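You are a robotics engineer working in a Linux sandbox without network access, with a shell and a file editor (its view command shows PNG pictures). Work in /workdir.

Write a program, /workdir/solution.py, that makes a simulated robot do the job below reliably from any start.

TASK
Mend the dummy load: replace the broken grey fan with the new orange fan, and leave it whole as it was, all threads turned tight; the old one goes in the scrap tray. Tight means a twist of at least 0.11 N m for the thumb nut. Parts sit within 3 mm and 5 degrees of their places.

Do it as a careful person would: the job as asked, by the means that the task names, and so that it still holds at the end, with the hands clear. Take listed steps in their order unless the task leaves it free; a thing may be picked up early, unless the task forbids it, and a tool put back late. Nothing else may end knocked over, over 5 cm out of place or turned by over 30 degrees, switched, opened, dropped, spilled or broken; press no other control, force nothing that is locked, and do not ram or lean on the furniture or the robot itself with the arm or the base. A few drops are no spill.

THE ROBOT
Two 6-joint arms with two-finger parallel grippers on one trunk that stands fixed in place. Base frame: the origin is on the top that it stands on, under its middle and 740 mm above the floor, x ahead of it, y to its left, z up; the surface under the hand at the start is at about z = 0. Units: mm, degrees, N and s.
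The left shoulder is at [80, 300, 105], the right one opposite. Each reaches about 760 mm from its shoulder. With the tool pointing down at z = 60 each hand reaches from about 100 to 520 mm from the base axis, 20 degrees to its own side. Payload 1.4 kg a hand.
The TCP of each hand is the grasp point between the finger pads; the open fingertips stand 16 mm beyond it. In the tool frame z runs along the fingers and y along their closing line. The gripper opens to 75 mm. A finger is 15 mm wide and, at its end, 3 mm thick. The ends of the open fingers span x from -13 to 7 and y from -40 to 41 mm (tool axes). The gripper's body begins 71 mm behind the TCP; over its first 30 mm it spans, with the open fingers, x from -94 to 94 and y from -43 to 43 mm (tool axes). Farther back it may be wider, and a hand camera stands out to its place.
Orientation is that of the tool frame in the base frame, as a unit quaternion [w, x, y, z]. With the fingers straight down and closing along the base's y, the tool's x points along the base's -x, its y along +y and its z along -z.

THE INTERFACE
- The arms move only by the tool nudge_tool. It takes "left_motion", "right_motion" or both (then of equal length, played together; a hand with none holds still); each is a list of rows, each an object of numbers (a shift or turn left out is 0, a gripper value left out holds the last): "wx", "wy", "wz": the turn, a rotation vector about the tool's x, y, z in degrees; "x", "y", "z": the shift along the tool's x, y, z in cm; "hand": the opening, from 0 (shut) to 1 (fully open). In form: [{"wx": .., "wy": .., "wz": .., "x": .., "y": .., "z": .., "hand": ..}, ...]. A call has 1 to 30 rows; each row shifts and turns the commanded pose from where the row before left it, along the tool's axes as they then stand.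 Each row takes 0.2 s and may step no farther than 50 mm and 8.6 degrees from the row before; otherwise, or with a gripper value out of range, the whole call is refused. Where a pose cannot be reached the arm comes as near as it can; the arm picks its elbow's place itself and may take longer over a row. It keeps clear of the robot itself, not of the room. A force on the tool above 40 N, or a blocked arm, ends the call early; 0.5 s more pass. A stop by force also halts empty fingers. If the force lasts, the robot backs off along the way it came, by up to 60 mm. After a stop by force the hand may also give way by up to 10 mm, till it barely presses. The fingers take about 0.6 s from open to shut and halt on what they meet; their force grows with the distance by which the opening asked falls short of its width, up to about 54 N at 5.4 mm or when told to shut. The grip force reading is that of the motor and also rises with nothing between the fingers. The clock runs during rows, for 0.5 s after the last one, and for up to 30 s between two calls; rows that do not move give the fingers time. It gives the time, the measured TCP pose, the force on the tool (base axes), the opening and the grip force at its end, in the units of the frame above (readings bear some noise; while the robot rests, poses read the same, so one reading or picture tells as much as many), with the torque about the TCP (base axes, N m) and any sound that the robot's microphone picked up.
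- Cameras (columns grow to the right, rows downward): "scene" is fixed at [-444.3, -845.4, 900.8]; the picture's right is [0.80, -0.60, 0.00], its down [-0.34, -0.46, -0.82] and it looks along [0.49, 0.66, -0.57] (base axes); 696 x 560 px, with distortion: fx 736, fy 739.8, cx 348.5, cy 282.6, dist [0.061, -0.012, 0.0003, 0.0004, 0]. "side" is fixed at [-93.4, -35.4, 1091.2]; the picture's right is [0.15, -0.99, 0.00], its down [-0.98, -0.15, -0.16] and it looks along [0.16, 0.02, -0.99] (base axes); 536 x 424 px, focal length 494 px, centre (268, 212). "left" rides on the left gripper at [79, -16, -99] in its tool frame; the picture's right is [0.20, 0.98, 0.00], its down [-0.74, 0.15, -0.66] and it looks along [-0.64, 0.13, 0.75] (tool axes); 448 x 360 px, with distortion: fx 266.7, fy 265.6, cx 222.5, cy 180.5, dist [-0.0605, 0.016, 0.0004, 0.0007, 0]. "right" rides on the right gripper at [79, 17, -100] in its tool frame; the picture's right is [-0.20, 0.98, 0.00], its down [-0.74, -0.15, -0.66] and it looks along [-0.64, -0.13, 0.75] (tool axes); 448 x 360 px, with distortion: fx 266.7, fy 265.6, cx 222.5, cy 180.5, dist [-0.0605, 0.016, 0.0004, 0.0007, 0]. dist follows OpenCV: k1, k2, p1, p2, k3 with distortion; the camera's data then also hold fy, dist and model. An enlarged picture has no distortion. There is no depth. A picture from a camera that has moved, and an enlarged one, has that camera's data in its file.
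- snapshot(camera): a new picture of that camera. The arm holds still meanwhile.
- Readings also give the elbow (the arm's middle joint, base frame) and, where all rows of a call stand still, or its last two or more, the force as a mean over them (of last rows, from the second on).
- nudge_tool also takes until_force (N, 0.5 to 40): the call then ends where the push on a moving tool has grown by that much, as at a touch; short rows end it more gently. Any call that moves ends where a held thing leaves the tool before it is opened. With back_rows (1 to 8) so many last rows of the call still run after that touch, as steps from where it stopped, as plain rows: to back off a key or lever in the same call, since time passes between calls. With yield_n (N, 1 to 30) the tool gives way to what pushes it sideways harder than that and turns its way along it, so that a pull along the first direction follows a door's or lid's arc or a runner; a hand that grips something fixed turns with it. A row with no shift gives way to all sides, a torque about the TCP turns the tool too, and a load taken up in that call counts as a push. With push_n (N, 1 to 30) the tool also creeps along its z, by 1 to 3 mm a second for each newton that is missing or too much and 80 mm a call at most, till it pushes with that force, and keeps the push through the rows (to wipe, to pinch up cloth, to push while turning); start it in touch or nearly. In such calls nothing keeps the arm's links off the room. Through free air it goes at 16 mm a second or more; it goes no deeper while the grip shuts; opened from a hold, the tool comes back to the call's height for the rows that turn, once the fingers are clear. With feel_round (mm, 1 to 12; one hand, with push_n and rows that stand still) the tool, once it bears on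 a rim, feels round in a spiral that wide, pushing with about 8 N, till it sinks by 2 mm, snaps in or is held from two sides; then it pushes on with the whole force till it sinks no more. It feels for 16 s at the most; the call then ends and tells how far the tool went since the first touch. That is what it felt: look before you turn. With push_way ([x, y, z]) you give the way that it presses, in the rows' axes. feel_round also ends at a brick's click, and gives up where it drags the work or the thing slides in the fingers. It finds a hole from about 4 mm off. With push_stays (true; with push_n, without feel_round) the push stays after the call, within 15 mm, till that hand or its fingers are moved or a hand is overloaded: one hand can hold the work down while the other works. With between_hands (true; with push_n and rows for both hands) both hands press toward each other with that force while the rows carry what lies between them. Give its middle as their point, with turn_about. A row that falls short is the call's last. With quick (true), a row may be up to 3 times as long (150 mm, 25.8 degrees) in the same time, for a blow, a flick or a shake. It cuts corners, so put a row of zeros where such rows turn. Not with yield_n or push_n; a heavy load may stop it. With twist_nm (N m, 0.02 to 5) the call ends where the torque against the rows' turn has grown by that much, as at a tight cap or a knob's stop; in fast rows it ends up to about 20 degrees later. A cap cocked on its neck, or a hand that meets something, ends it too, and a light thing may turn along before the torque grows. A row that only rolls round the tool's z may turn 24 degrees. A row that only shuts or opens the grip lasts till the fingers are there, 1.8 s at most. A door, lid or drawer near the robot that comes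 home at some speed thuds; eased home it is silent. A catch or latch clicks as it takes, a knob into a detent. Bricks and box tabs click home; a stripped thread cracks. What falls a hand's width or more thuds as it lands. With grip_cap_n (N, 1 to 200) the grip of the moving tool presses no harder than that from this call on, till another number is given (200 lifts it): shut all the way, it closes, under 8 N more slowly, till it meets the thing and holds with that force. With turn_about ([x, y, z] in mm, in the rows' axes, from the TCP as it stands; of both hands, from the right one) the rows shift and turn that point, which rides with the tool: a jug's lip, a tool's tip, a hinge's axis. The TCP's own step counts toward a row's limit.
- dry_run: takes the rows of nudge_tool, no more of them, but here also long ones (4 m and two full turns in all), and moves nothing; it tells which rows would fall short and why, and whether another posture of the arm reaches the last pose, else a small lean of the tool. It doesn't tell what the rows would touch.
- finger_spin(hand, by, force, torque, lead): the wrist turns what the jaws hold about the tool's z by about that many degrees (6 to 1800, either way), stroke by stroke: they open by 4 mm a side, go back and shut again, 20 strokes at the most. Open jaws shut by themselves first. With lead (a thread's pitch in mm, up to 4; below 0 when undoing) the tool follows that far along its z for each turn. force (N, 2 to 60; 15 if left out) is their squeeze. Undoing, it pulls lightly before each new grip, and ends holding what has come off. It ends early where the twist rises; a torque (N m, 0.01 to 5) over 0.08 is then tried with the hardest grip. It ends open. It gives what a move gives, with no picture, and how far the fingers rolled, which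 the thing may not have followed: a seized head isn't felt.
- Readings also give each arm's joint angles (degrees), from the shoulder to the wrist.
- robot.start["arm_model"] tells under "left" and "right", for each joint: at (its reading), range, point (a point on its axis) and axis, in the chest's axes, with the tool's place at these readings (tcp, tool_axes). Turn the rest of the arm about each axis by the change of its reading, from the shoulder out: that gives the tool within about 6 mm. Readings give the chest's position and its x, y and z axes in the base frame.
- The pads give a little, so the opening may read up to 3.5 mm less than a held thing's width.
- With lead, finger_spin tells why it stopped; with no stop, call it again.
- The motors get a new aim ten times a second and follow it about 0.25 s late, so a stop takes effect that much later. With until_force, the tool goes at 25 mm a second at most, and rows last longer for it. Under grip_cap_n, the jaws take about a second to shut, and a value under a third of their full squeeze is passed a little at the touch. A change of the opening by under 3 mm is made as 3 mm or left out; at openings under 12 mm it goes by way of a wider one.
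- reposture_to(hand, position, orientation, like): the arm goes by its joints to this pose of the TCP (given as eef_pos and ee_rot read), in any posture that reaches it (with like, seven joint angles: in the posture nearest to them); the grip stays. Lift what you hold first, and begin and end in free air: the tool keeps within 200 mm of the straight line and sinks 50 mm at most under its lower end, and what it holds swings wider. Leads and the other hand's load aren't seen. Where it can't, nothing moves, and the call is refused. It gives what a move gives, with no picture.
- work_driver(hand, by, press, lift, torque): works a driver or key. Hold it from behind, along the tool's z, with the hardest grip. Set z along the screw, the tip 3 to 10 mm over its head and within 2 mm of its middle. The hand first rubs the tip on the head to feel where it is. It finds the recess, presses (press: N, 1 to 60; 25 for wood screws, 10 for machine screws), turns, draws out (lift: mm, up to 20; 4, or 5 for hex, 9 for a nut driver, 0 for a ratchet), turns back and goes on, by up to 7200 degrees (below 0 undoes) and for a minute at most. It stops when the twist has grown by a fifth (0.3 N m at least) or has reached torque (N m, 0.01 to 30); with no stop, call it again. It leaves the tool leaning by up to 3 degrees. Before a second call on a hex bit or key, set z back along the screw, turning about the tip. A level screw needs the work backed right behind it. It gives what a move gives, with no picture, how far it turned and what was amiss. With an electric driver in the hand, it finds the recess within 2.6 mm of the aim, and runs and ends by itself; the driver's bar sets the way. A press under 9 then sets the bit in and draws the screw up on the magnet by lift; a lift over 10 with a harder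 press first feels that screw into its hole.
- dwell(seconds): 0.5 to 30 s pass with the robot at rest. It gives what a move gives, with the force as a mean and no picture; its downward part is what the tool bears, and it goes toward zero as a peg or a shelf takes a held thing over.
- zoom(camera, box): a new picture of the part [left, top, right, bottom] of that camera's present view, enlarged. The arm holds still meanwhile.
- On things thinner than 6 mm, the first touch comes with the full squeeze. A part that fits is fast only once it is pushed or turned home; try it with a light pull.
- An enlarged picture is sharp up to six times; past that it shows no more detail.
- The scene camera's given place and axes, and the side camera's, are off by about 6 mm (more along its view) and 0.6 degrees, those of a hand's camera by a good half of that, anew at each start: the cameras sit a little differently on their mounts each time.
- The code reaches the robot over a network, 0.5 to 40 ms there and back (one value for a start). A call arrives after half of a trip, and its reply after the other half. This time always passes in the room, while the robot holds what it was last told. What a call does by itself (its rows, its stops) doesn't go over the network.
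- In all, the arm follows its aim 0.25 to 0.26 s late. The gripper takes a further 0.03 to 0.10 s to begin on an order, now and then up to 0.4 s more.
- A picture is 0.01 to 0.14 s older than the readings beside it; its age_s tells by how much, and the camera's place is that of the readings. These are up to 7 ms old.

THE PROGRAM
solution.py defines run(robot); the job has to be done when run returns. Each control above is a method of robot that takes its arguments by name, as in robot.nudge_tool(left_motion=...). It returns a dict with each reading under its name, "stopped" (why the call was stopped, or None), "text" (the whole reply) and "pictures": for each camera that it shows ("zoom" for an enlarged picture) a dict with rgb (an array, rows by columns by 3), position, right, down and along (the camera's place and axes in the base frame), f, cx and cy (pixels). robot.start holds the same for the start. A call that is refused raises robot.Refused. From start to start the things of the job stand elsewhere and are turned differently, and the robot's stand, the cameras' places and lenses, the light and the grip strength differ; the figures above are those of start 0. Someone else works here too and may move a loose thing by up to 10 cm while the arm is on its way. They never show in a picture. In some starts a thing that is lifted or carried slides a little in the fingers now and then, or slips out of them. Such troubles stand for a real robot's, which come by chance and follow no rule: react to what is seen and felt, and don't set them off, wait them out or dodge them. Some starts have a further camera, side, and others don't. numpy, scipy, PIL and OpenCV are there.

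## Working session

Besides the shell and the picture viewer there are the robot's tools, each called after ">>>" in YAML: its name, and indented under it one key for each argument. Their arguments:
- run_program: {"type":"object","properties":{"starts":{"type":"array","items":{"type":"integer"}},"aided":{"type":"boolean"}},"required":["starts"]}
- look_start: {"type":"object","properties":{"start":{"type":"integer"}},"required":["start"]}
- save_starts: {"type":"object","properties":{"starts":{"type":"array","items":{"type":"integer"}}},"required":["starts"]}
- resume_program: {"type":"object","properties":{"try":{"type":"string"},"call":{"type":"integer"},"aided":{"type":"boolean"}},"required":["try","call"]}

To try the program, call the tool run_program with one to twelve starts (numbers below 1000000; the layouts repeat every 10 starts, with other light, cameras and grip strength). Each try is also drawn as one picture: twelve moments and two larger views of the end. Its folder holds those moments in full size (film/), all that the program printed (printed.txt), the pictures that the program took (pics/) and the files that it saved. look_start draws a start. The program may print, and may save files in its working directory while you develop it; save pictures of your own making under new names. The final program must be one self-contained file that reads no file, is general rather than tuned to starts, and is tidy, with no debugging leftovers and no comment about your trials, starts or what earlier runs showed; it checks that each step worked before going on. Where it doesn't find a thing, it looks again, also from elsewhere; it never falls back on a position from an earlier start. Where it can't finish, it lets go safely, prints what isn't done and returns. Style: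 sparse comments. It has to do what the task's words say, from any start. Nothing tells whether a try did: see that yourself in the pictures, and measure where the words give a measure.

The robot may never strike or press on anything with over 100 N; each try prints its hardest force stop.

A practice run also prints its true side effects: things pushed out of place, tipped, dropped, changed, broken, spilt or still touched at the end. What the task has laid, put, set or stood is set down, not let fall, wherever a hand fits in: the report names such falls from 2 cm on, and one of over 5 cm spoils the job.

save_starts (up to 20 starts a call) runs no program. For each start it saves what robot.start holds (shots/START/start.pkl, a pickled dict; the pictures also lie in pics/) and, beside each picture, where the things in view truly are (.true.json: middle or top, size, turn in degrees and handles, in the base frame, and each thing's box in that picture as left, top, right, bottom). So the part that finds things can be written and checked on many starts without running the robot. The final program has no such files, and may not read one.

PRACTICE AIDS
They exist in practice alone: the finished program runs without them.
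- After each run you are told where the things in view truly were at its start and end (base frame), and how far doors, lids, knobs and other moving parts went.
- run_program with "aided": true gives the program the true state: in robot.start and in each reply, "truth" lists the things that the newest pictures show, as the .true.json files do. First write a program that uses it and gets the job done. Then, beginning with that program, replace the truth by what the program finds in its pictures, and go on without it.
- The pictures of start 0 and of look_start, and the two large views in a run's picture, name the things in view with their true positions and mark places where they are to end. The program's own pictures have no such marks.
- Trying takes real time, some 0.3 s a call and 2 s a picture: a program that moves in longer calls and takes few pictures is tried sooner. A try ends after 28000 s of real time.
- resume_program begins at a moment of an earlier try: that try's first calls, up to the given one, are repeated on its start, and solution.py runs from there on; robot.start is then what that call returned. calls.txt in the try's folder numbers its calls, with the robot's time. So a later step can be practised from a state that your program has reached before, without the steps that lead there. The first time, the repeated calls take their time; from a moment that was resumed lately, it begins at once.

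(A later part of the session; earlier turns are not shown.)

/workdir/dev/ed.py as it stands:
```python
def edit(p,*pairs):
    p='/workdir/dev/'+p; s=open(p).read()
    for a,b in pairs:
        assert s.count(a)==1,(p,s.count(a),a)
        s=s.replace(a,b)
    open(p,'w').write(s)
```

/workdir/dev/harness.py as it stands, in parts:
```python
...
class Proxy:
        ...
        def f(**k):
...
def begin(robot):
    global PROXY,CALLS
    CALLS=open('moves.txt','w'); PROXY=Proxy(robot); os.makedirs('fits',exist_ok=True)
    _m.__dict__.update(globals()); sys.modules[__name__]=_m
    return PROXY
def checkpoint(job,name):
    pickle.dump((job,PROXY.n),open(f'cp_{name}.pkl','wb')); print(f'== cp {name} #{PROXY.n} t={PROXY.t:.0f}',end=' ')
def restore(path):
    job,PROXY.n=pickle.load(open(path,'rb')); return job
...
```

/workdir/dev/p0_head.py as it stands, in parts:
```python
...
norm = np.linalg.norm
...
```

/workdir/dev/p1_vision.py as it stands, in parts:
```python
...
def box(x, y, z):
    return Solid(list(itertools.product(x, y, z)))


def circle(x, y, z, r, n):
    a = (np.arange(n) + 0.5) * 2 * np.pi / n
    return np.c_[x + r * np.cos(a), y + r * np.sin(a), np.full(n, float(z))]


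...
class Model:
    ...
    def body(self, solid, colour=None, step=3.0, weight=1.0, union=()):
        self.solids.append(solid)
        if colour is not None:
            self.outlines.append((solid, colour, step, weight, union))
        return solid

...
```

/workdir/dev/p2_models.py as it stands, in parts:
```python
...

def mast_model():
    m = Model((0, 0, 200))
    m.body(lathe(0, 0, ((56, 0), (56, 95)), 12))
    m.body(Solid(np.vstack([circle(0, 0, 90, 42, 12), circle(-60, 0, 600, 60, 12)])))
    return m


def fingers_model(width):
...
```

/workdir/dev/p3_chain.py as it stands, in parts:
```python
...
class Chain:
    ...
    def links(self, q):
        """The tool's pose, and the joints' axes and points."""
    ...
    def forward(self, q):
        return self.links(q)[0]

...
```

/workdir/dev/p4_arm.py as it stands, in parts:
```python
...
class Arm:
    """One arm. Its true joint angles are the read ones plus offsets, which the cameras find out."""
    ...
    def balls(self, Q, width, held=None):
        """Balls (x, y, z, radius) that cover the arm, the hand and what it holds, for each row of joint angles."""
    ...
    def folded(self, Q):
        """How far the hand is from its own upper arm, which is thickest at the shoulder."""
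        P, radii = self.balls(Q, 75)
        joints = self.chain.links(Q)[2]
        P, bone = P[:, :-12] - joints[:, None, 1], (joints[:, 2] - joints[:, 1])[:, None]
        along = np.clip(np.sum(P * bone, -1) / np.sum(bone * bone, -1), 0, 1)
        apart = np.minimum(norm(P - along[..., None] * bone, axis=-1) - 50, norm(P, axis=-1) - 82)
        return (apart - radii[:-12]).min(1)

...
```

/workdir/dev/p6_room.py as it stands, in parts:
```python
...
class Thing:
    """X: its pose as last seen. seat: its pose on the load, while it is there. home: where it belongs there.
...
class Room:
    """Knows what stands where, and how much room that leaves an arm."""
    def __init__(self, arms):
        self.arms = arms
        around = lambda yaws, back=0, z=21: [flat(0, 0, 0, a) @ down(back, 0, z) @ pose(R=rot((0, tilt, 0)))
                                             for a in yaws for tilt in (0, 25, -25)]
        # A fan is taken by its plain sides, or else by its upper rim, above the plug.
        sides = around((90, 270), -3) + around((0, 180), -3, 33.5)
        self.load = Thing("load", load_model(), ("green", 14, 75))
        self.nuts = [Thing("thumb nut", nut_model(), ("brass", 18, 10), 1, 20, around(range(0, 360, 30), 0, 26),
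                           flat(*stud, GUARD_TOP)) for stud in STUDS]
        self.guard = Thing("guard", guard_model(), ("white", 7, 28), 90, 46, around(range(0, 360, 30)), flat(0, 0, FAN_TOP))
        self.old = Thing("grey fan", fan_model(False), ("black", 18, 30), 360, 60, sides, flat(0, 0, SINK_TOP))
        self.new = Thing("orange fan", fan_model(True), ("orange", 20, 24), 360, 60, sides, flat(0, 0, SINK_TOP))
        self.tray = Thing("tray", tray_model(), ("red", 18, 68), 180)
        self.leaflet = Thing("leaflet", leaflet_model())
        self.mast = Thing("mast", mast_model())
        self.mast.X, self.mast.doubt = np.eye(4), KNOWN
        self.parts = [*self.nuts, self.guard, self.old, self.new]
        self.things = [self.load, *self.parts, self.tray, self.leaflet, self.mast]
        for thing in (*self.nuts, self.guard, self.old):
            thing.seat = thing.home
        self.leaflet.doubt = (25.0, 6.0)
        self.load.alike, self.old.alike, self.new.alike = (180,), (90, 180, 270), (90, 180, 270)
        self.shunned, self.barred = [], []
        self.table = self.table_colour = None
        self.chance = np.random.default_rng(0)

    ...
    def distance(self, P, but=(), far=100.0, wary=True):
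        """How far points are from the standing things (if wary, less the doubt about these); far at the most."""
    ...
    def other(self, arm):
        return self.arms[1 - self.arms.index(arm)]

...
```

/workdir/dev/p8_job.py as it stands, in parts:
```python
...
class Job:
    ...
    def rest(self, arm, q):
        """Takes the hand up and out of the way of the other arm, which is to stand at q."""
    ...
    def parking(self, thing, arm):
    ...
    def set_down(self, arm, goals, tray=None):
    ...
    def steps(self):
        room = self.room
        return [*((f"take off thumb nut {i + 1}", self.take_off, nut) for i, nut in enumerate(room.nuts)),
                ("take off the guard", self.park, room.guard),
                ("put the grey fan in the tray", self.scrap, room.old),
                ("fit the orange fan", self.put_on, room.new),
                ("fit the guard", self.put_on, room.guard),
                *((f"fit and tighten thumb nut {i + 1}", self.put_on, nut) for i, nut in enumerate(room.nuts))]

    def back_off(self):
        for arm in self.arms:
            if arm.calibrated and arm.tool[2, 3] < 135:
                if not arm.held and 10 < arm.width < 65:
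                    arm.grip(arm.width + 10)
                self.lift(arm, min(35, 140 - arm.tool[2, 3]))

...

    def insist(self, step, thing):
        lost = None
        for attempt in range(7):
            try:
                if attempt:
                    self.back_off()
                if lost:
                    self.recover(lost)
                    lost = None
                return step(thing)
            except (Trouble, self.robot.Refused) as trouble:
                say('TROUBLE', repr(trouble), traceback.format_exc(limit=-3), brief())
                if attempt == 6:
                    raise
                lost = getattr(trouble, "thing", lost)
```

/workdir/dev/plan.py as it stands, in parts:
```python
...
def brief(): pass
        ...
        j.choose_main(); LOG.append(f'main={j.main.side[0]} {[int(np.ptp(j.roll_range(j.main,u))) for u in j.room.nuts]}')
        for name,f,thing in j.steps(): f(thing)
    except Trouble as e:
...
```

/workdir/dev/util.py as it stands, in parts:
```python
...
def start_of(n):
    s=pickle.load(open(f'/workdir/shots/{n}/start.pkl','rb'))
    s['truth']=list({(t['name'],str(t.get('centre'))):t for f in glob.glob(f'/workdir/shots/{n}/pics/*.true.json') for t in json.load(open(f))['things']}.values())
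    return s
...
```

```bash
cd /workdir/dev; cat > /tmp/e1.py <<'E'
import sys; sys.path.insert(0,'/workdir/dev')
from ed import edit
edit('p2_models.py',
('def mast_model():','def stand_model(bases):'),
('''circle(-60, 0, 600, 60, 12)])))
''','''circle(-60, 0, 600, 60, 12)])))
    for x, y in bases:
        m.body(box((x - 43, x + 43), (y - 107, y + 107), (0, 73)))
'''))
edit('p4_arm.py',('norm(P, axis=-1) - 82','norm(P, axis=-1) - 68'))
for f in('p6_room.py','p8_job.py'):
    s=open(f).read().replace('Thing("mast", mast_model())','Thing("stand", stand_model([arm.chain.base for arm in arms]))').replace('.mast','.stand'); open(f,'w').write(s)
E
python3 /tmp/e1.py; cd ..; cat > dev/t1.py <<'E'
import re
def say(*a): pass
class R:
    def __init__(s,st): s.start=st
st=start_of(1)
arms=[Arm(R(st),s) for s in('left','right')]; arm=arms[1]; room=Room(arms)
for q in [(86,-19.6,131.8,68.5,90,-43.8),(63.7,-36,141,66,68,-63.6),(58.7,-29.4,141.3,68,90,105),(29,-28,140.5,74,66,76)]:
    Q=np.array([q]);P,r=arm.balls(Q,75); J=arm.chain.links(Q)[2][0]; s=norm(P[0,:-12]-J[1],axis=1)-r[:-12]; b=room.distance(P)[0]-r
    print(arm.chain.forward(Q)[0,:3,3],arm.folded(Q),'shoulder',s.min(),s.argmin(),P[0,s.argmin()],'stand',b.min(),b.argmin())
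E
dev/mk dev/t1.py;  dev/mk dev/plan.py 0
```

```text
[ 100.44 -156.4    76.77] [17.99] shoulder 85.98693821937417 16 [  59.37 -182.24  125.12] stand 4.7649657263795575 7
[  96.87 -167.14   70.04] [-6.54] shoulder 61.46406664218637 16 [  68.96 -207.79  117.59] stand -5.439518582832207 7
[ 102.31 -148.24   58.97] [-11.26] shoulder 56.73701514244762 31 [ 105.19 -221.57  106.87] stand -7.108499130679107 25
[ 105.25 -152.92   93.76] [-15.58] shoulder 52.42107663766926 31 [ 115.93 -237.31  114.85] stand 7.192114589045801 19
0 0 4s main=l [240, 248] (c-4) @280,99 @279,160 l:guardf50 @379,379 l:grey f88 (c4) @207,349 r:orang/^f23 @137,-61 l:orang^f167 rest:r267,-419 l:guardf122 l:thumbf129 (c8) s203 l:thumbf107 (c8) s203
0 1 3s main=l [240, 248] @259,160 @280,100 l:guardf72 @219,499 l:grey f106 (c4) @237,304 l:orang/^f171 rest:r228,-361 l:guardf72 l:thumbf57 (c8) s174 l:thumbf129 (c8) s188
0 2 3s main=l [240, 240] @279,120 @219,140 l:guardf115 @219,399 r:grey f130 (c5) @274,-205 l:orangf41 l:guardf56 l:thumbf100 (c8) s202 l:thumbf88 (c8) s195
0 3 4s main=l [240, 248] (o35) (c4) @220,180 (o41) (o20) @279,440 l:guardf92 @279,99 l:grey f93 (c4) @428,535 l:orangf139 @138,22 l:orang^f134 (o62) l:guardf154 l:thumbf54 (o24) (o24) (c8) s195 l:thumbf71 (c8) s188
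0 4 3s main=l [248, 240] (o29) @259,460 @319,439 l:guardf83 (o29) @199,160 l:grey f124 (o37) (c4) @431,502 l:orang^f73 (o25) (o23) l:guardf63 (o37) (o28) l:thumbf84 (o19) (o19) (c8) s188 l:thumbf104 (o34) (c8) s181
0 5 3s main=l [240, 240] @219,399 @300,179 l:guardf81 @299,479 l:grey f82 (c4) @483,502 l:orang^f107 l:guardf120 l:thumbf55 (o16) (o16) (c8) s202 l:thumbf102 (c8) s203
0 6 3s main=r [240, 240] (c8) @259,-120 @219,-200 r:guardf96 @319,-439 l:grey f161 (c4) @253,258 r:orangf49 r:guardf104 r:thumbf79 (c8) s175 r:thumbf52 (c8) s203
0 7 3s main=l [240, 248] @219,120 (o21) @239,359 l:guardf75 (o18) @239,0 l:grey f76 (c4) @363,488 l:orang^f46 l:guardf131 l:thumbf49 (c8) s202 l:thumbf52 (o16) (o16) (c8) s203
0 8 3s main=r [248, 248] (c-13) @279,-80 @260,-239 r:guardf47 @239,-340 r:grey f42 rest:l267,419 (c4) @169,167 r:orangf166 r:guardf56 r:thumbf164 (c8) s203 r:thumbf53 (c8) s203
0 9 7s main=l [248, 248] (c-19) @259,160 @240,220 l:guardf59 (c8) @380,360 l:grey f57 (c8) @218,407 l:orangf165 l:guardf136 l:thumbf57 (c8) s195 l:thumbf58 (c8) s182
```

```bash
cd /workdir/dev; cat > /tmp/e1.py <<'E'
import sys; sys.path.insert(0,'/workdir/dev')
from ed import edit
edit('p2_models.py',('(x - 43, x + 43), (y - 107, y + 107), (0, 73)','(x - 47, x + 47), (y - 111, y + 111), (0, 77)'))
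edit('p4_arm.py',('norm(P, axis=-1) - 68','norm(P, axis=-1) - 73'))
edit('p8_job.py',
('''        return [*((f"take off thumb nut {i + 1}", self.take_off, nut) for i, nut in enumerate(room.nuts)),''',
'''        return [("find the things", self.survey),
                *((f"take off thumb nut {i + 1}", self.take_off, nut) for i, nut in enumerate(room.nuts)),'''),
('def insist(self, step, thing):','def insist(self, step, *things):'),
('return step(thing)','return step(*things)'),
('''                lost = getattr(trouble, "thing", lost)
''','''                lost = getattr(trouble, "thing", lost)

    def withdraw(self, arm):
        """Puts down what the hand still holds, and takes it away from the work."""
        if arm.held:
            self.set_down(arm, self.parking(arm.held, arm))
        if arm.calibrated:
            self.back_off()
            self.rest(arm, self.room.other(arm).joints)

    def do(self):
        steps = self.steps()
        try:
            while steps:
                self.insist(*steps[0][1:])
                say('done', steps[0][0], brief()); checkpoint(self, str(len(self.steps()) - len(steps)))
                steps.pop(0)
            print("Done: the orange fan is in, the guard and the nuts are back on, the grey fan is in the tray.")
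        except Exception as trouble:
            say('FAILED', traceback.format_exc(limit=-3))
            print(f"Stopped, as {trouble}. Not done:", ", ".join(step[0] for step in steps) + ".")
        for arm in self.arms:
            try:
                self.insist(self.withdraw, arm)
            except Exception as trouble:
                print(f"The {arm.side} hand stays where it is, as {trouble}.")


def run(robot):
    Job(robot).do()
'''))
edit('plan.py',("for name,f,thing in j.steps(): f(thing)","for name,f,thing in j.steps()[1:]: f(thing)"))
edit('harness.py',("print(f'== cp {name} #{PROXY.n} t={PROXY.t:.0f}',end=' ')","print(f'[{name} #{PROXY.n} t={PROXY.t:.0f}]',end=' ')"))
E
python3 /tmp/e1.py; cat > x7.py <<'E'
def run(robot,resume=None,first=0):
    W=time.time(); robot=begin(robot)
    j=restore(resume) if resume else Job(robot)
    if first:
        steps=Job.steps; Job.steps=lambda s:steps(s)[first:]
    j.do(); print(f'wall {time.time()-W:.0f} cpu {time.process_time():.0f}')
E
cd ..; dev/mk dev/plan.py 0 | cut -c1-200; dev/build dev/x7.py
```

```text
0 0 4s main=l [240, 248] (c-4) @280,99 @279,160 l:guardf50 @379,379 l:grey f83 (c4) @207,349 r:orang/^f18 @137,-61 l:orang^f167 rest:r267,-419 l:guardf122 l:thumbf124 (c8) s203 l:thumbf102 (c8) s203
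0 1 4s main=l [240, 248] @259,160 @280,100 l:guardf72 @219,499 l:grey f101 (c4) @237,304 l:orang/^f174 (c-6) @97,500 l:orang^f47 l:guardf67 l:thumbf52 (c8) s174 l:thumbf124 (c8) s188
0 2 3s main=l [240, 240] @279,120 @219,140 l:guardf115 @219,399 r:grey f130 (c4) @285,-204 l:orangf36 l:guardf51 l:thumbf95 (c8) s202 l:thumbf83 (c8) s195
0 3 4s main=l [240, 248] (o35) (c4) @220,180 (o41) (o20) @279,440 l:guardf92 @279,99 l:grey f93 (c4) @428,535 l:orangf134 @138,22 l:orang^f129 (o62) l:guardf149 l:thumbf49 (o24) (o24) (c8) s195 l:thum
0 4 4s main=l [248, 240] (o29) @259,460 @319,439 l:guardf83 (o31) @139,-79 l:grey f119 (o28) (c4) @431,502 l:orang^f68 (o25) (o23) l:guardf166 (o36) (c6) (o37) l:thumbf79 (o19) (o19) (c8) s188 l:thumb
0 5 3s main=l [240, 240] (o34) @220,419 (o33) @300,179 l:guardf81 @299,479 l:grey f82 (c4) @483,502 l:orang^f102 l:guardf115 l:thumbf64 (o30) (o30) (c8) s202 l:thumbf97 (c8) s203
0 6 3s main=r [240, 240] (c8) @259,-120 @219,-200 r:guardf96 @319,-439 l:grey f161 (c4) @253,258 r:orangf44 r:guardf101 r:thumbf74 (c8) s175 r:thumbf47 (c8) s203
0 7 3s main=l [240, 248] @219,120 (o21) @239,379 l:guardf75 @239,0 l:grey f76 (c4) @363,488 l:orang^f41 l:guardf131 l:thumbf61 (c8) s202 l:thumbf45 (c8) s203
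0 8 3s main=r [248, 248] (c-13) @279,-80 @259,-240 r:guardf47 @239,-360 r:grey f37 rest:l267,419 (c4) @169,167 r:orangf166 r:guardf47 r:thumbf161 (c8) s203 r:thumbf48 (c8) s196
0 9 7s main=l [248, 248] (c-19) @259,160 @280,100 l:guardf59 (c8) @380,360 l:grey f52 (c8) @218,407 l:orangf165 l:guardf136 l:thumbf52 (c8) s195 l:thumbf124 (c8) s182
```

>>> run_program:
  starts: [41,43,44,45,46,48,49,40]
  aided: true

```text
start 41: the program ran to its end; ended at 904 s after 626 calls; force stops 0; side effects: none; picture: runs/022_start41/film.png
truly, at the start (base frame, mm): dummy load middle [171.0, 69.0, 41.0], turned -62.0 degrees; new orange fan middle [101.0, -149.0, 13.0], turned -140.0 degrees; white fan guard middle [171.0, 69.0, 81.0], turned -62.0 degrees; thumb nut middle [137.0, 79.0, 88.0], turned -62.0 degrees; thumb nut middle [205.0, 58.0, 88.0], turned -62.0 degrees; broken grey fan middle [168.0, 67.0, 61.0], turned -62.0 degrees; scrap tray top [236.0, 324.0, 4.0], turned -78.0 degrees; scrap tray middle [236.0, 324.0, 14.0], turned -78.0 degrees; fan leaflet middle [449.0, 195.0, 133.0], turned -94.0 degrees
truly, at the end (base frame, mm): dummy load middle [172.0, 69.0, 41.0], turned -62.0 degrees; new orange fan middle [169.0, 68.0, 61.0], turned -62.0 degrees; white fan guard middle [172.0, 69.0, 80.0], turned -62.0 degrees; thumb nut middle [205.0, 58.0, 88.0], turned -7.0 degrees; thumb nut middle [312.0, 155.0, 10.0], turned -165.0 degrees; broken grey fan middle [229.0, 339.0, 17.0], turned -18.0 degrees; scrap tray top [236.0, 324.0, 4.0], turned -78.0 degrees; scrap tray middle [236.0, 324.0, 14.0], turned -78.0 degrees; fan leaflet middle [449.0, 195.0, 133.0], turned -94.0 degrees
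[0 #3 t=0] [1 #78 t=133] [2 #139 t=236] [3 #159 t=264] [4 #179 t=296]    #223 nudge_tool {} w=26.1 stopped in row 6 (left hand): the held thing left the tool; the commanded pose is now the measured one
#223 TROUBLE Lost('the orange fan is not where it was')
[5 #267 t=396] [6 #305 t=438] #307 TROUBLE Lost('the thumb nut is not where it was')
#409 tight [ 0.96 -1.01  2.63 -0.03  0.17  0.01]
#468 TROUBLE Trouble('a thumb nut has jammed on its way down')
#598 tight [ 0.77 -0.86  1.69  0.17  0.    0.04]
[7 #598 t=866] #600 TROUBLE Lost('the thumb nut is not where it was')
#624 TROUBLE Trouble('no hand can bring the thumb nut to its place')
#624 TROUBLE Trouble('no hand can bring the thumb nut to its place')
#624 TROUBLE Trouble('no hand can bring the thumb nut to its place')
#624 TROUBLE Trouble('no hand can bring the thumb nut to its place')
#624 TROUBLE Trouble('no hand can bring the thumb nut to its place')
#624 TROUBLE Trouble('no hand can bring the thumb nut to its place')
#624 FAILED Traceback (most recent call last):
  File "solution.py", line 1600, in mount
    arm = self.bring(thing, lambda: room.load.X @ places)
  File "solution.py", line 1572, in bring
    between = self.relay(thing, goals())
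  File "solution.py", line 1444, in relay
    raise Trouble(f"no hand can bring the {thing.name} to its place")
<run_path>.Trouble: no hand can bring the thumb nut to its place

Stopped, as no hand can bring the thumb nut to its place. Not done: fit and tighten thumb nut 2.
wall 2116 cpu 63

start 43: the program ran to its end; ended at 347 s after 215 calls; force stops 0; side effects: none; picture: runs/022_start43/film.png
truly, at the start (base frame, mm): dummy load middle [342.0, 303.0, 41.0], turned -79.0 degrees; new orange fan middle [135.0, 28.0, 13.0], turned 62.0 degrees; white fan guard middle [342.0, 303.0, 81.0], turned -79.0 degrees; thumb nut middle [313.0, 322.0, 88.0], turned -79.0 degrees; thumb nut middle [372.0, 283.0, 88.0], turned -79.0 degrees; broken grey fan middle [339.0, 302.0, 61.0], turned -79.0 degrees; scrap tray top [436.0, 555.0, 4.0], turned -111.0 degrees; fan leaflet middle [534.0, 117.0, 133.0], turned -124.0 degrees; scrap tray middle [436.0, 555.0, 14.0], turned -111.0 degrees
truly, at the end (base frame, mm): dummy load middle [342.0, 303.0, 41.0], turned -79.0 degrees; new orange fan middle [155.0, 22.0, 13.0], turned 178.0 degrees; white fan guard middle [236.0, 106.0, 8.0], turned -60.0 degrees; thumb nut middle [319.0, 126.0, 12.0], turned 73.0 degrees; thumb nut middle [234.0, 187.0, 12.0], turned -72.0 degrees; broken grey fan middle [429.0, 543.0, 17.0], turned -141.0 degrees; scrap tray top [436.0, 555.0, 4.0], turned -111.0 degrees; fan leaflet middle [534.0, 117.0, 133.0], turned -124.0 degrees; scrap tray middle [436.0, 555.0, 14.0], turned -111.0 degrees
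[0 #3 t=0] [1 #76 t=130] [2 #138 t=243] [3 #159 t=267] [4 #178 t=292] #211 TROUBLE NoWay("a place is out of the arm's reach")
#212 TROUBLE NoWay("a place is out of the arm's reach")
#213 TROUBLE NoWay("a place is out of the arm's reach")
#214 TROUBLE NoWay("a place is out of the arm's reach")
#214 TROUBLE NoWay("a place is out of the arm's reach")
#214 TROUBLE NoWay("a place is out of the arm's reach")
#214 TROUBLE NoWay("a place is out of the arm's reach")
#214 FAILED Traceback (most recent call last):
  File "solution.py", line 1360, in travel
    self.rest(other, goal)
    ~~~~~~~~~^^^^^^^^^^^^^
  File "solution.py", line 1397, in rest
    if norm(gap(arm.tool, T)[:3]) > 20 and arm.follow(room.route(arm, T, arm.width)):
                                                      ~~~~~~~~~~^^^^^^^^^^^^^^^^^^^
  File "solution.py", line 1026, in route
    raise NoWay("a place is out of the arm's reach")
<run_path>.NoWay: a place is out of the arm's reach

Stopped, as a place is out of the arm's reach. Not done: fit the orange fan, fit the guard, fit and tighten thumb nut 1, fit and tighten thumb nut 2.
#215 TROUBLE NoWay("a place is out of the arm's reach")
#215 TROUBLE NoWay("a place is out of the arm's reach")
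#215 TROUBLE NoWay("a place is out of the arm's reach")
#215 TROUBLE NoWay("a place is out of the arm's reach")
#215 TROUBLE NoWay("a place is out of the arm's reach")
#215 TROUBLE NoWay("a place is out of the arm's reach")
#215 TROUBLE NoWay("a place is out of the arm's reach")
The right hand stays where it is, as a place is out of the arm's reach.
wall 758 cpu 27

start 44: the program ran to its end; ended at 648 s after 449 calls; force stops 0; side effects: none; picture: runs/022_start44/film.png
truly, at the start (base frame, mm): dummy load middle [332.0, 331.0, 41.0], turned -169.0 degrees; new orange fan middle [140.0, 47.0, 13.0], turned 89.0 degrees; white fan guard middle [332.0, 331.0, 81.0], turned -169.0 degrees; thumb nut middle [352.0, 361.0, 88.0], turned -169.0 degrees; thumb nut middle [313.0, 302.0, 88.0], turned -169.0 degrees; broken grey fan middle [332.0, 335.0, 61.0], turned -169.0 degrees; scrap tray top [446.0, 518.0, 4.0], turned -133.0 degrees; fan leaflet middle [479.0, 134.0, 133.0], turned -140.0 degrees; scrap tray middle [446.0, 518.0, 14.0], turned -133.0 degrees
truly, at the end (base frame, mm): dummy load middle [332.0, 332.0, 41.0], turned -169.0 degrees; new orange fan middle [331.0, 335.0, 61.0], turned -170.0 degrees; white fan guard middle [332.0, 331.0, 80.0], turned -168.0 degrees; thumb nut middle [352.0, 361.0, 88.0], turned -46.0 degrees; thumb nut middle [313.0, 302.0, 88.0], turned 105.0 degrees; broken grey fan middle [432.0, 507.0, 17.0], turned -163.0 degrees; scrap tray top [446.0, 518.0, 4.0], turned -133.0 degrees; fan leaflet middle [479.0, 134.0, 133.0], turned -140.0 degrees; scrap tray middle [446.0, 518.0, 14.0], turned -133.0 degrees
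[0 #3 t=0] [1 #68 t=118] [2 #136 t=229] [3 #155 t=251] [4 #174 t=277]    #189 nudge_tool {} w=20.1 stopped in row 7 (left hand): the held thing left the tool; the commanded pose is now the measured one
#189 TROUBLE Lost('the orange fan is not where it was')
[5 #224 t=337] [6 #253 t=363] #355 tight [-0.83  0.2   0.78 -0.25 -0.15 -0.01]
[7 #355 t=507] #446 tight [-0.18 -0.02  1.17 -0.09  0.3  -0.  ]
[8 #446 t=644] Done: the orange fan is in, the guard and the nuts are back on, the grey fan is in the tray.
wall 1485 cpu 38

start 45: the program ran to its end; ended at 658 s after 449 calls; force stops 0; side effects: none; picture: runs/022_start45/film.png
truly, at the start (base frame, mm): dummy load middle [338.0, 317.0, 41.0], turned -99.0 degrees; new orange fan middle [212.0, 89.0, 13.0], turned 34.0 degrees; white fan guard middle [338.0, 317.0, 81.0], turned -99.0 degrees; thumb nut middle [318.0, 345.0, 88.0], turned -99.0 degrees; thumb nut middle [359.0, 288.0, 88.0], turned -99.0 degrees; broken grey fan middle [335.0, 317.0, 61.0], turned -99.0 degrees; scrap tray top [491.0, 497.0, 4.0], turned -128.0 degrees; scrap tray middle [491.0, 497.0, 14.0], turned -128.0 degrees; fan leaflet middle [463.0, 39.0, 133.0], turned -153.0 degrees
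truly, at the end (base frame, mm): dummy load middle [338.0, 317.0, 41.0], turned -99.0 degrees; new orange fan middle [335.0, 318.0, 61.0], turned -99.0 degrees; white fan guard middle [337.0, 317.0, 80.0], turned -99.0 degrees; thumb nut middle [317.0, 345.0, 88.0], turned -130.0 degrees; thumb nut middle [359.0, 288.0, 88.0], turned -99.0 degrees; broken grey fan middle [477.0, 488.0, 17.0], turned -158.0 degrees; scrap tray top [491.0, 497.0, 4.0], turned -128.0 degrees; scrap tray middle [491.0, 497.0, 14.0], turned -128.0 degrees; fan leaflet middle [463.0, 39.0, 133.0], turned -153.0 degrees
[0 #3 t=0] [1 #75 t=124] [2 #135 t=226] [3 #157 t=255] [4 #181 t=288] [5 #218 t=329] [6 #251 t=364] #348 tight [-0.51  1.69  0.58 -0.4  -0.35  0.01]
[7 #348 t=509] #446 tight [ 0.02  1.04  0.96 -0.04  0.19 -0.04]
[8 #446 t=653] Done: the orange fan is in, the guard and the nuts are back on, the grey fan is in the tray.
wall 1480 cpu 33

start 46: the program ran to its end; ended at 786 s after 509 calls; force stops 0; side effects: none; picture: runs/022_start46/film.png
truly, at the start (base frame, mm): dummy load middle [170.0, -21.0, 41.0], turned -119.0 degrees; new orange fan middle [243.0, -321.0, 13.0], turned 28.0 degrees; white fan guard middle [170.0, -21.0, 81.0], turned -119.0 degrees; thumb nut middle [160.0, 13.0, 88.0], turned -119.0 degrees; thumb nut middle [179.0, -55.0, 88.0], turned -119.0 degrees; broken grey fan middle [167.0, -20.0, 61.0], turned -119.0 degrees; scrap tray top [256.0, 260.0, 4.0], turned -82.0 degrees; scrap tray middle [256.0, 260.0, 14.0], turned -82.0 degrees; fan leaflet middle [454.0, -116.0, 133.0], turned -92.0 degrees
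truly, at the end (base frame, mm): dummy load middle [177.0, -58.0, 41.0], turned -163.0 degrees; new orange fan middle [176.0, -55.0, 61.0], turned -163.0 degrees; white fan guard middle [177.0, -58.0, 80.0], turned -163.0 degrees; thumb nut middle [194.0, -27.0, 88.0], turned -100.0 degrees; thumb nut middle [161.0, -89.0, 88.0], turned -141.0 degrees; broken grey fan middle [251.0, 260.0, 17.0], turned -52.0 degrees; scrap tray top [256.0, 260.0, 4.0], turned -82.0 degrees; scrap tray middle [256.0, 260.0, 14.0], turned -82.0 degrees; fan leaflet middle [454.0, -116.0, 133.0], turned -92.0 degrees
[0 #3 t=0] #60 TROUBLE Lost('the load is not where it was')
[1 #90 t=158]    #151 nudge_tool {'grip_cap_n': 30} w=0.4 stopped in row 1 (right hand): the held thing left the tool; the commanded pose is now the measured one
#153 TROUBLE Lost('the load is not where it was')
[2 #183 t=309] [3 #205 t=338] [4 #230 t=377] [5 #265 t=416] [6 #296 t=454] #397 tight [-0.55  0.12  0.81 -0.1  -0.13  0.02]
[7 #397 t=613] #503 tight [-0.19 -0.34  1.22 -0.    0.15 -0.02]
[8 #503 t=771] Done: the orange fan is in, the guard and the nuts are back on, the grey fan is in the tray.
wall 1897 cpu 46

start 48: the program ran to its end; ended at 698 s after 468 calls; force stops 0; side effects: none; picture: runs/022_start48/film.png
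truly, at the start (base frame, mm): dummy load middle [184.0, -133.0, 41.0], turned -45.0 degrees; new orange fan middle [261.0, 52.0, 13.0], turned 66.0 degrees; white fan guard middle [184.0, -133.0, 81.0], turned -45.0 degrees; thumb nut middle [149.0, -133.0, 88.0], turned -45.0 degrees; thumb nut middle [219.0, -133.0, 88.0], turned -45.0 degrees; broken grey fan middle [182.0, -136.0, 61.0], turned -45.0 degrees; scrap tray top [172.0, 184.0, 4.0], turned -89.0 degrees; scrap tray middle [172.0, 184.0, 14.0], turned -89.0 degrees; fan leaflet middle [452.0, -41.0, 133.0], turned -98.0 degrees
truly, at the end (base frame, mm): dummy load middle [184.0, -133.0, 41.0], turned -45.0 degrees; new orange fan middle [181.0, -137.0, 61.0], turned -45.0 degrees; white fan guard middle [184.0, -134.0, 80.0], turned -45.0 degrees; thumb nut middle [148.0, -133.0, 88.0], turned 21.0 degrees; thumb nut middle [219.0, -133.0, 88.0], turned -79.0 degrees; broken grey fan middle [169.0, 167.0, 17.0], turned -118.0 degrees; scrap tray top [172.0, 184.0, 4.0], turned -89.0 degrees; scrap tray middle [172.0, 184.0, 14.0], turned -89.0 degrees; fan leaflet middle [452.0, -41.0, 133.0], turned -98.0 degrees
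[0 #3 t=0] [1 #70 t=130] #109 TROUBLE Lost('the load is not where it was')
[2 #148 t=261] #156 TROUBLE Lost('the load is not where it was')
[3 #183 t=302] [4 #208 t=335] [5 #250 t=379] [6 #280 t=410] #371 tight [ 0.14  0.53  1.45 -0.04 -0.13 -0.11]
[7 #371 t=552] #464 tight [-0.35  1.13  1.36 -0.24  0.45  0.08]
[8 #464 t=688] Done: the orange fan is in, the guard and the nuts are back on, the grey fan is in the tray.
wall 1653 cpu 45

start 49: the program ran to its end; ended at 688 s after 456 calls; force stops 0; side effects: none; picture: runs/022_start49/film.png
truly, at the start (base frame, mm): dummy load middle [167.0, 124.0, 41.0], turned -68.0 degrees; new orange fan middle [186.0, -73.0, 13.0], turned 153.0 degrees; white fan guard middle [167.0, 124.0, 81.0], turned -68.0 degrees; thumb nut middle [135.0, 139.0, 88.0], turned -68.0 degrees; thumb nut middle [200.0, 110.0, 88.0], turned -68.0 degrees; broken grey fan middle [164.0, 123.0, 61.0], turned -68.0 degrees; scrap tray top [219.0, 392.0, 4.0], turned -90.0 degrees; scrap tray middle [219.0, 392.0, 14.0], turned -90.0 degrees; fan leaflet middle [463.0, 52.0, 133.0], turned -75.0 degrees
truly, at the end (base frame, mm): dummy load middle [167.0, 125.0, 41.0], turned -69.0 degrees; new orange fan middle [164.0, 124.0, 61.0], turned -69.0 degrees; white fan guard middle [167.0, 125.0, 80.0], turned -69.0 degrees; thumb nut middle [135.0, 139.0, 88.0], turned 61.0 degrees; thumb nut middle [200.0, 111.0, 88.0], turned -110.0 degrees; broken grey fan middle [218.0, 405.0, 17.0], turned 1.0 degrees; scrap tray top [219.0, 392.0, 4.0], turned -90.0 degrees; scrap tray middle [219.0, 392.0, 14.0], turned -90.0 degrees; fan leaflet middle [463.0, 52.0, 133.0], turned -75.0 degrees
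[0 #3 t=0] [1 #70 t=124] [2 #141 t=239] [3 #162 t=268] [4 #183 t=300] [5 #223 t=347] [6 #268 t=392] #356 tight [ 0.43 -0.04  0.9  -0.06  0.07  0.06]
[7 #356 t=529] #453 tight [ 0.4  -0.21  1.61  0.17 -0.1   0.02]
[8 #453 t=679] Done: the orange fan is in, the guard and the nuts are back on, the grey fan is in the tray.
wall 1603 cpu 32

start 40: the program ran to its end; ended at 755 s after 491 calls; force stops 0; side effects: none; picture: runs/022_start40/film.png
truly, at the start (base frame, mm): dummy load middle [172.0, 105.0, 41.0], turned -97.0 degrees; new orange fan middle [28.0, -119.0, 13.0], turned 65.0 degrees; white fan guard middle [172.0, 105.0, 81.0], turned -97.0 degrees; thumb nut middle [151.0, 133.0, 88.0], turned -97.0 degrees; thumb nut middle [194.0, 77.0, 88.0], turned -97.0 degrees; broken grey fan middle [169.0, 106.0, 61.0], turned -97.0 degrees; scrap tray top [209.0, 352.0, 4.0], turned -61.0 degrees; scrap tray middle [209.0, 352.0, 14.0], turned -61.0 degrees; fan leaflet middle [460.0, 53.0, 133.0], turned -82.0 degrees
truly, at the end (base frame, mm): dummy load middle [173.0, 106.0, 41.0], turned -97.0 degrees; new orange fan middle [168.0, 106.0, 61.0], turned -97.0 degrees; white fan guard middle [173.0, 106.0, 80.0], turned -97.0 degrees; thumb nut middle [151.0, 134.0, 88.0], turned 139.0 degrees; thumb nut middle [194.0, 78.0, 88.0], turned 60.0 degrees; broken grey fan middle [205.0, 349.0, 17.0], turned -31.0 degrees; scrap tray top [209.0, 352.0, 4.0], turned -61.0 degrees; scrap tray middle [209.0, 352.0, 14.0], turned -61.0 degrees; fan leaflet middle [460.0, 53.0, 133.0], turned -82.0 degrees
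[0 #3 t=0] [1 #75 t=132] [2 #136 t=238] [3 #161 t=270] [4 #183 t=302]    #199 nudge_tool {'grip_cap_n': 40} w=59.5 stopped in row 1 (right hand): the held thing left the tool; the commanded pose is now the measured one
[5 #267 t=400] [6 #299 t=437] #392 tight [0.93 0.06 0.3  0.2  0.39 0.09]
[7 #392 t=591] #488 tight [0.5  0.28 0.75 0.27 0.33 0.08]
[8 #488 t=748] Done: the orange fan is in, the guard and the nuts are back on, the grey fan is in the tray.
wall 1755 cpu 34
```

```bash
cd /workdir; dev/log 022_start46 44 75 200 | grep -v '^ *\(File\|~\|^\|raise\|self\|return\)'; echo ......; dev/log 022_start46 143 160 200| grep -v '^ *\(File\|~\|^\|raise\|self\|return\)'
```

```text
......
```

View /workdir/runs/022_start46/film.png

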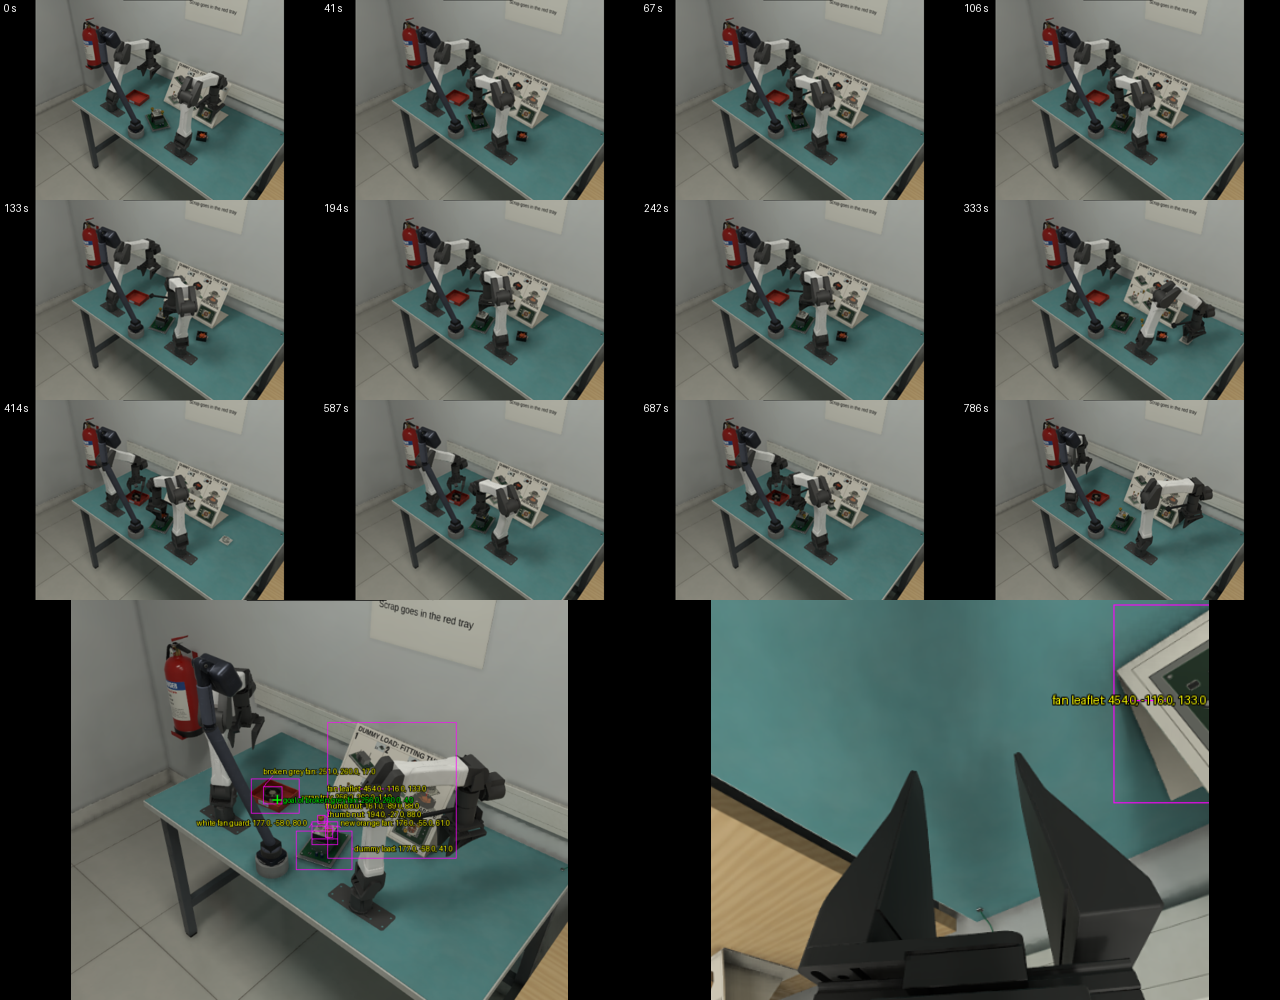

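```bash
cd /workdir; sed -i 's/ | cut -c1-/ | grep -v -E "^ ?(File|~|\\^|raise|self\\.|return|<run_path|$)" | cut -c1-/' dev/log; dev/log 022_start46 40 68 200 ; echo ......; dev/log 022_start46 140 160 200
```

```text
#40 t=76.6 right rows=1 p=[184.5, -57.1, 112.7] F=[-0.1, 0.6, 0.9] Mz=-0.06 w=35.3 g=0.0
#41 t=79.9 right rows=14 {'quick': True} p=[182.2, -57.5, 110.4] F=[1.3, 1.3, 0.9] Mz=0.03 w=35.3 g=0.1
 0042_007_measure share=0.88 n=502 d=[-0.66 -0.48 -0.71 -0.31 0.15 -0.05] 
 0043_008_look_on_load share=0.88 n=103 d=[-0.16 0.26 0.41 -0.18 -0.05 -0.07] 
 nut [-0.11 -0.23 3.59 0.13 -0.13 -0.07] [ 0.13 0.52 -1.2 0.17 0.13 -0.04]
#44 t=81.6 right rows=1 {'grip_cap_n': 30} p=[182.6, -57.4, 110.3] F=[1.2, 1.9, 1.9] Mz=-0.01 w=19.1 g=29.3
#45 t=84.7 right rows=13 {'quick': True} p=[184.8, -56.0, 112.9] F=[1.0, 1.3, 2.2] Mz=-0.04 w=19.1 g=29.6
#46 t=85.7 right rows=1 p=[184.1, -56.8, 112.5] F=[0.8, 1.5, 1.6] Mz=-0.02 w=35.3 g=0.0
#47 t=88.6 right rows=12 {'quick': True} p=[180.9, -59.9, 109.3] F=[1.4, 1.9, 0.9] Mz=0.04 w=35.3 g=0.1
#48 t=90.2 right rows=1 {'grip_cap_n': 30} p=[182.5, -57.9, 109.2] F=[1.6, 1.2, 1.3] Mz=0.02 w=19.1 g=28.8
#49 t=93.3 right rows=13 {'quick': True} p=[184.4, -56.2, 112.0] F=[1.6, 1.8, 0.7] Mz=-0.02 w=19.1 g=29.0
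#50 t=94.7 right rows=4 p=[183.5, -56.3, 112.4] F=[1.4, -0.5, -9.0] Mz=-0.05 w=19.1 g=29.0
 pull 5 0.36061209444173414 [1.4, -0.5, -9.0]
#51 t=95.8 right rows=2 p=[184.9, -55.5, 112.1] F=[-3.4, -2.4, 0.3] Mz=0.06 w=19.1 g=28.1
#52 t=96.7 right rows=1 p=[185.5, -55.3, 112.2] F=[-1.1, -1.5, -1.6] Mz=0.02 w=35.3 g=0.1
#53 t=99.7 right rows=12 {'quick': True} p=[156.5, -81.3, 109.4] F=[2.3, -1.2, 3.2] Mz=1.14 w=34.9 g=0.1
#54 t=101.2 right rows=1 {'grip_cap_n': 30} p=[158.7, -80.4, 108.3] F=[1.6, -0.7, 1.8] Mz=0.83 w=19.4 g=26.4
#55 t=104.5 right rows=13 {'quick': True} p=[178.5, -86.7, 112.5] F=[-0.6, -3.4, 3.0] Mz=0.01 w=19.4 g=26.3
#56 t=105.8 right rows=4 p=[178.8, -88.9, 112.9] F=[1.1, -2.6, -8.0] Mz=0.02 w=19.4 g=26.1
 pull 5 0.4473587502714764 [1.1, -2.6, -8.0]
#57 t=106.8 right rows=2 p=[178.7, -88.0, 113.0] F=[1.9, -1.3, -4.7] Mz=0.03 w=19.4 g=26.7
#58 t=107.7 right rows=1 p=[177.7, -84.6, 113.3] F=[0.3, 1.0, -0.1] Mz=0.06 w=35.3 g=0.1
#59 t=111.1 right rows=14 {'quick': True} p=[182.1, -57.8, 109.4] F=[1.8, 1.2, 0.8] Mz=0.03 w=35.3 g=0.0
 0060_009_measure share=0.20 n=499 d=[-5.88 0.03 -3.3 -0.41 0.57 0.5 ] 
 TROUBLE Lost('the load is not where it was') Traceback (most recent call last):
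 e = self.look_on_load(arm, nut)
 L = self.look(arm, room.load)
 dum[177,-58,41]y-163t0 ora[243,-321,13]y28t0 fan[177,-58,81]y-163t0 thu[194,-27,88]y-165t0 thu[161,-89,92]y46t0 gre[176,-55,61]y-163t0 scr[256,260,14]y-82t0
#61 t=112.3 right rows=1 p=[184.8, -55.3, 110.4] F=[2.6, 1.2, 1.4] Mz=0.09 w=45.4 g=0.0
#62 t=113.7 right rows=4 p=[183.9, -56.3, 141.2] F=[-0.8, -1.3, -1.9] Mz=0.03 w=45.4 g=0.0
 identify load side [180. -65. 0.] 0.727831625078724 757 [181.88 -60.09 2.56] -162.928266590381
#67 t=125.1 right rows=27 p=[165.6, -94.4, 137.8] F=[1.1, 2.0, 0.5] Mz=0.01 w=35.3 g=0.0
 0068_010_measure share=0.84 n=606 d=[-0.41 4.62 0.7 0.57 0.08 0.14] 
 alike 0.8372998921401944 0.5830711322418275
......
#140 t=247.3 right rows=2 p=[197.9, -26.2, 111.5] F=[-0.6, 2.2, -2.7] Mz=0.05 w=19.1 g=29.0
#141 t=248.3 right rows=1 p=[198.6, -24.1, 113.7] F=[1.4, 2.0, -0.2] Mz=0.01 w=35.3 g=0.0
#142 t=251.6 right rows=14 {'quick': True} p=[198.0, -27.0, 109.3] F=[2.1, 1.9, 0.9] Mz=0.01 w=35.3 g=0.0
 0143_025_measure share=0.73 n=531 d=[-0.96 0.58 0.1 -0.1 0.16 0.11] 
 0144_026_look_on_load share=0.90 n=105 d=[-0.14 0.23 0.35 -0.13 -0.06 0.08] 
 nut [ 0.07 -0.22 4.65 0.14 0.02 0.08] [-1.58 -0.35 0.71 -0.08 0.7 0.15]
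#145 t=253.3 right rows=1 {'grip_cap_n': 30} p=[196.9, -28.1, 108.7] F=[2.6, 1.2, -0.1] Mz=-0.02 w=19.1 g=29.0
#146 t=256.5 right rows=13 {'quick': True} p=[197.9, -26.6, 111.3] F=[0.6, 2.9, 0.9] Mz=-0.02 w=19.1 g=29.3
#147 t=257.8 right rows=4 p=[197.6, -27.4, 113.0] F=[-0.1, -0.4, -1.3] Mz=-0.01 w=19.1 g=29.5
 pull 5 1.7148434527273082 [-0.1, -0.4, -1.3]
#148 t=258.8 right rows=2 p=[197.8, -27.2, 110.7] F=[0.1, 0.4, 6.0] Mz=0.04 w=19.1 g=29.5
#149 t=260.6 right rows=1 p=[197.9, -27.1, 111.1] F=[0.2, -0.1, 0.3] Mz=0.0 w=35.3 g=0.1
#150 t=263.5 right rows=12 {'quick': True} p=[208.5, -29.9, 110.2] F=[4.7, -1.0, 2.6] Mz=0.22 w=34.9 g=0.0
#151 t=265.6 right rows=1 {'grip_cap_n': 30} p=[204.1, -40.8, 109.0] F=[0.3, -1.4, 0.4] Mz=-0.01 w=0.4 g=0.1 {'stopped': 'stopped in row 1 (right hand): the held thing left the tool; the commanded pos
#152 t=266.3 reposture_to right rows=0 p=[204.5, -41.2, 109.0] F=[0.7, -1.0, 0.9] Mz=0.02 w=0.4 g=0.9
#153 t=267.3 right rows=1 p=[204.9, -41.2, 108.7] F=[0.0, 0.0, 0.7] Mz=-0.02 w=35.3 g=0.1
 TROUBLE Lost('the load is not where it was') Traceback (most recent call last):
 dum[177,-58,41]y-163t0 ora[243,-321,13]y28t0 fan[177,-58,81]y-163t0 thu[194,-26,92]y102t0 thu[235,-182,12]y98t0 gre[177,-55,61]y-163t0 scr[256,260,14]y-82t0
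#154 t=268.2 right rows=1 p=[204.5, -41.0, 108.7] F=[0.2, -1.1, 0.2] Mz=0.0 w=45.4 g=0.0
#155 t=269.7 right rows=4 p=[204.4, -42.5, 140.7] F=[-1.5, -1.9, -1.6] Mz=0.0 w=45.4 g=0.0
 identify load side [180. -60. -0.] 0.7188551987316919 684 [182.18 -60.23 1.55] -162.86328735586616
#160 t=281.1 right rows=28 p=[196.1, -32.2, 138.5] F=[1.3, 1.7, 0.9] Mz=0.0 w=35.3 g=0.0
 0161_027_measure share=0.72 n=501 d=[ 0.52 5.12 0.48 0.73 -0.29 -0.62] 
 alike 0.7199929173058764 0.6448554300527523
```

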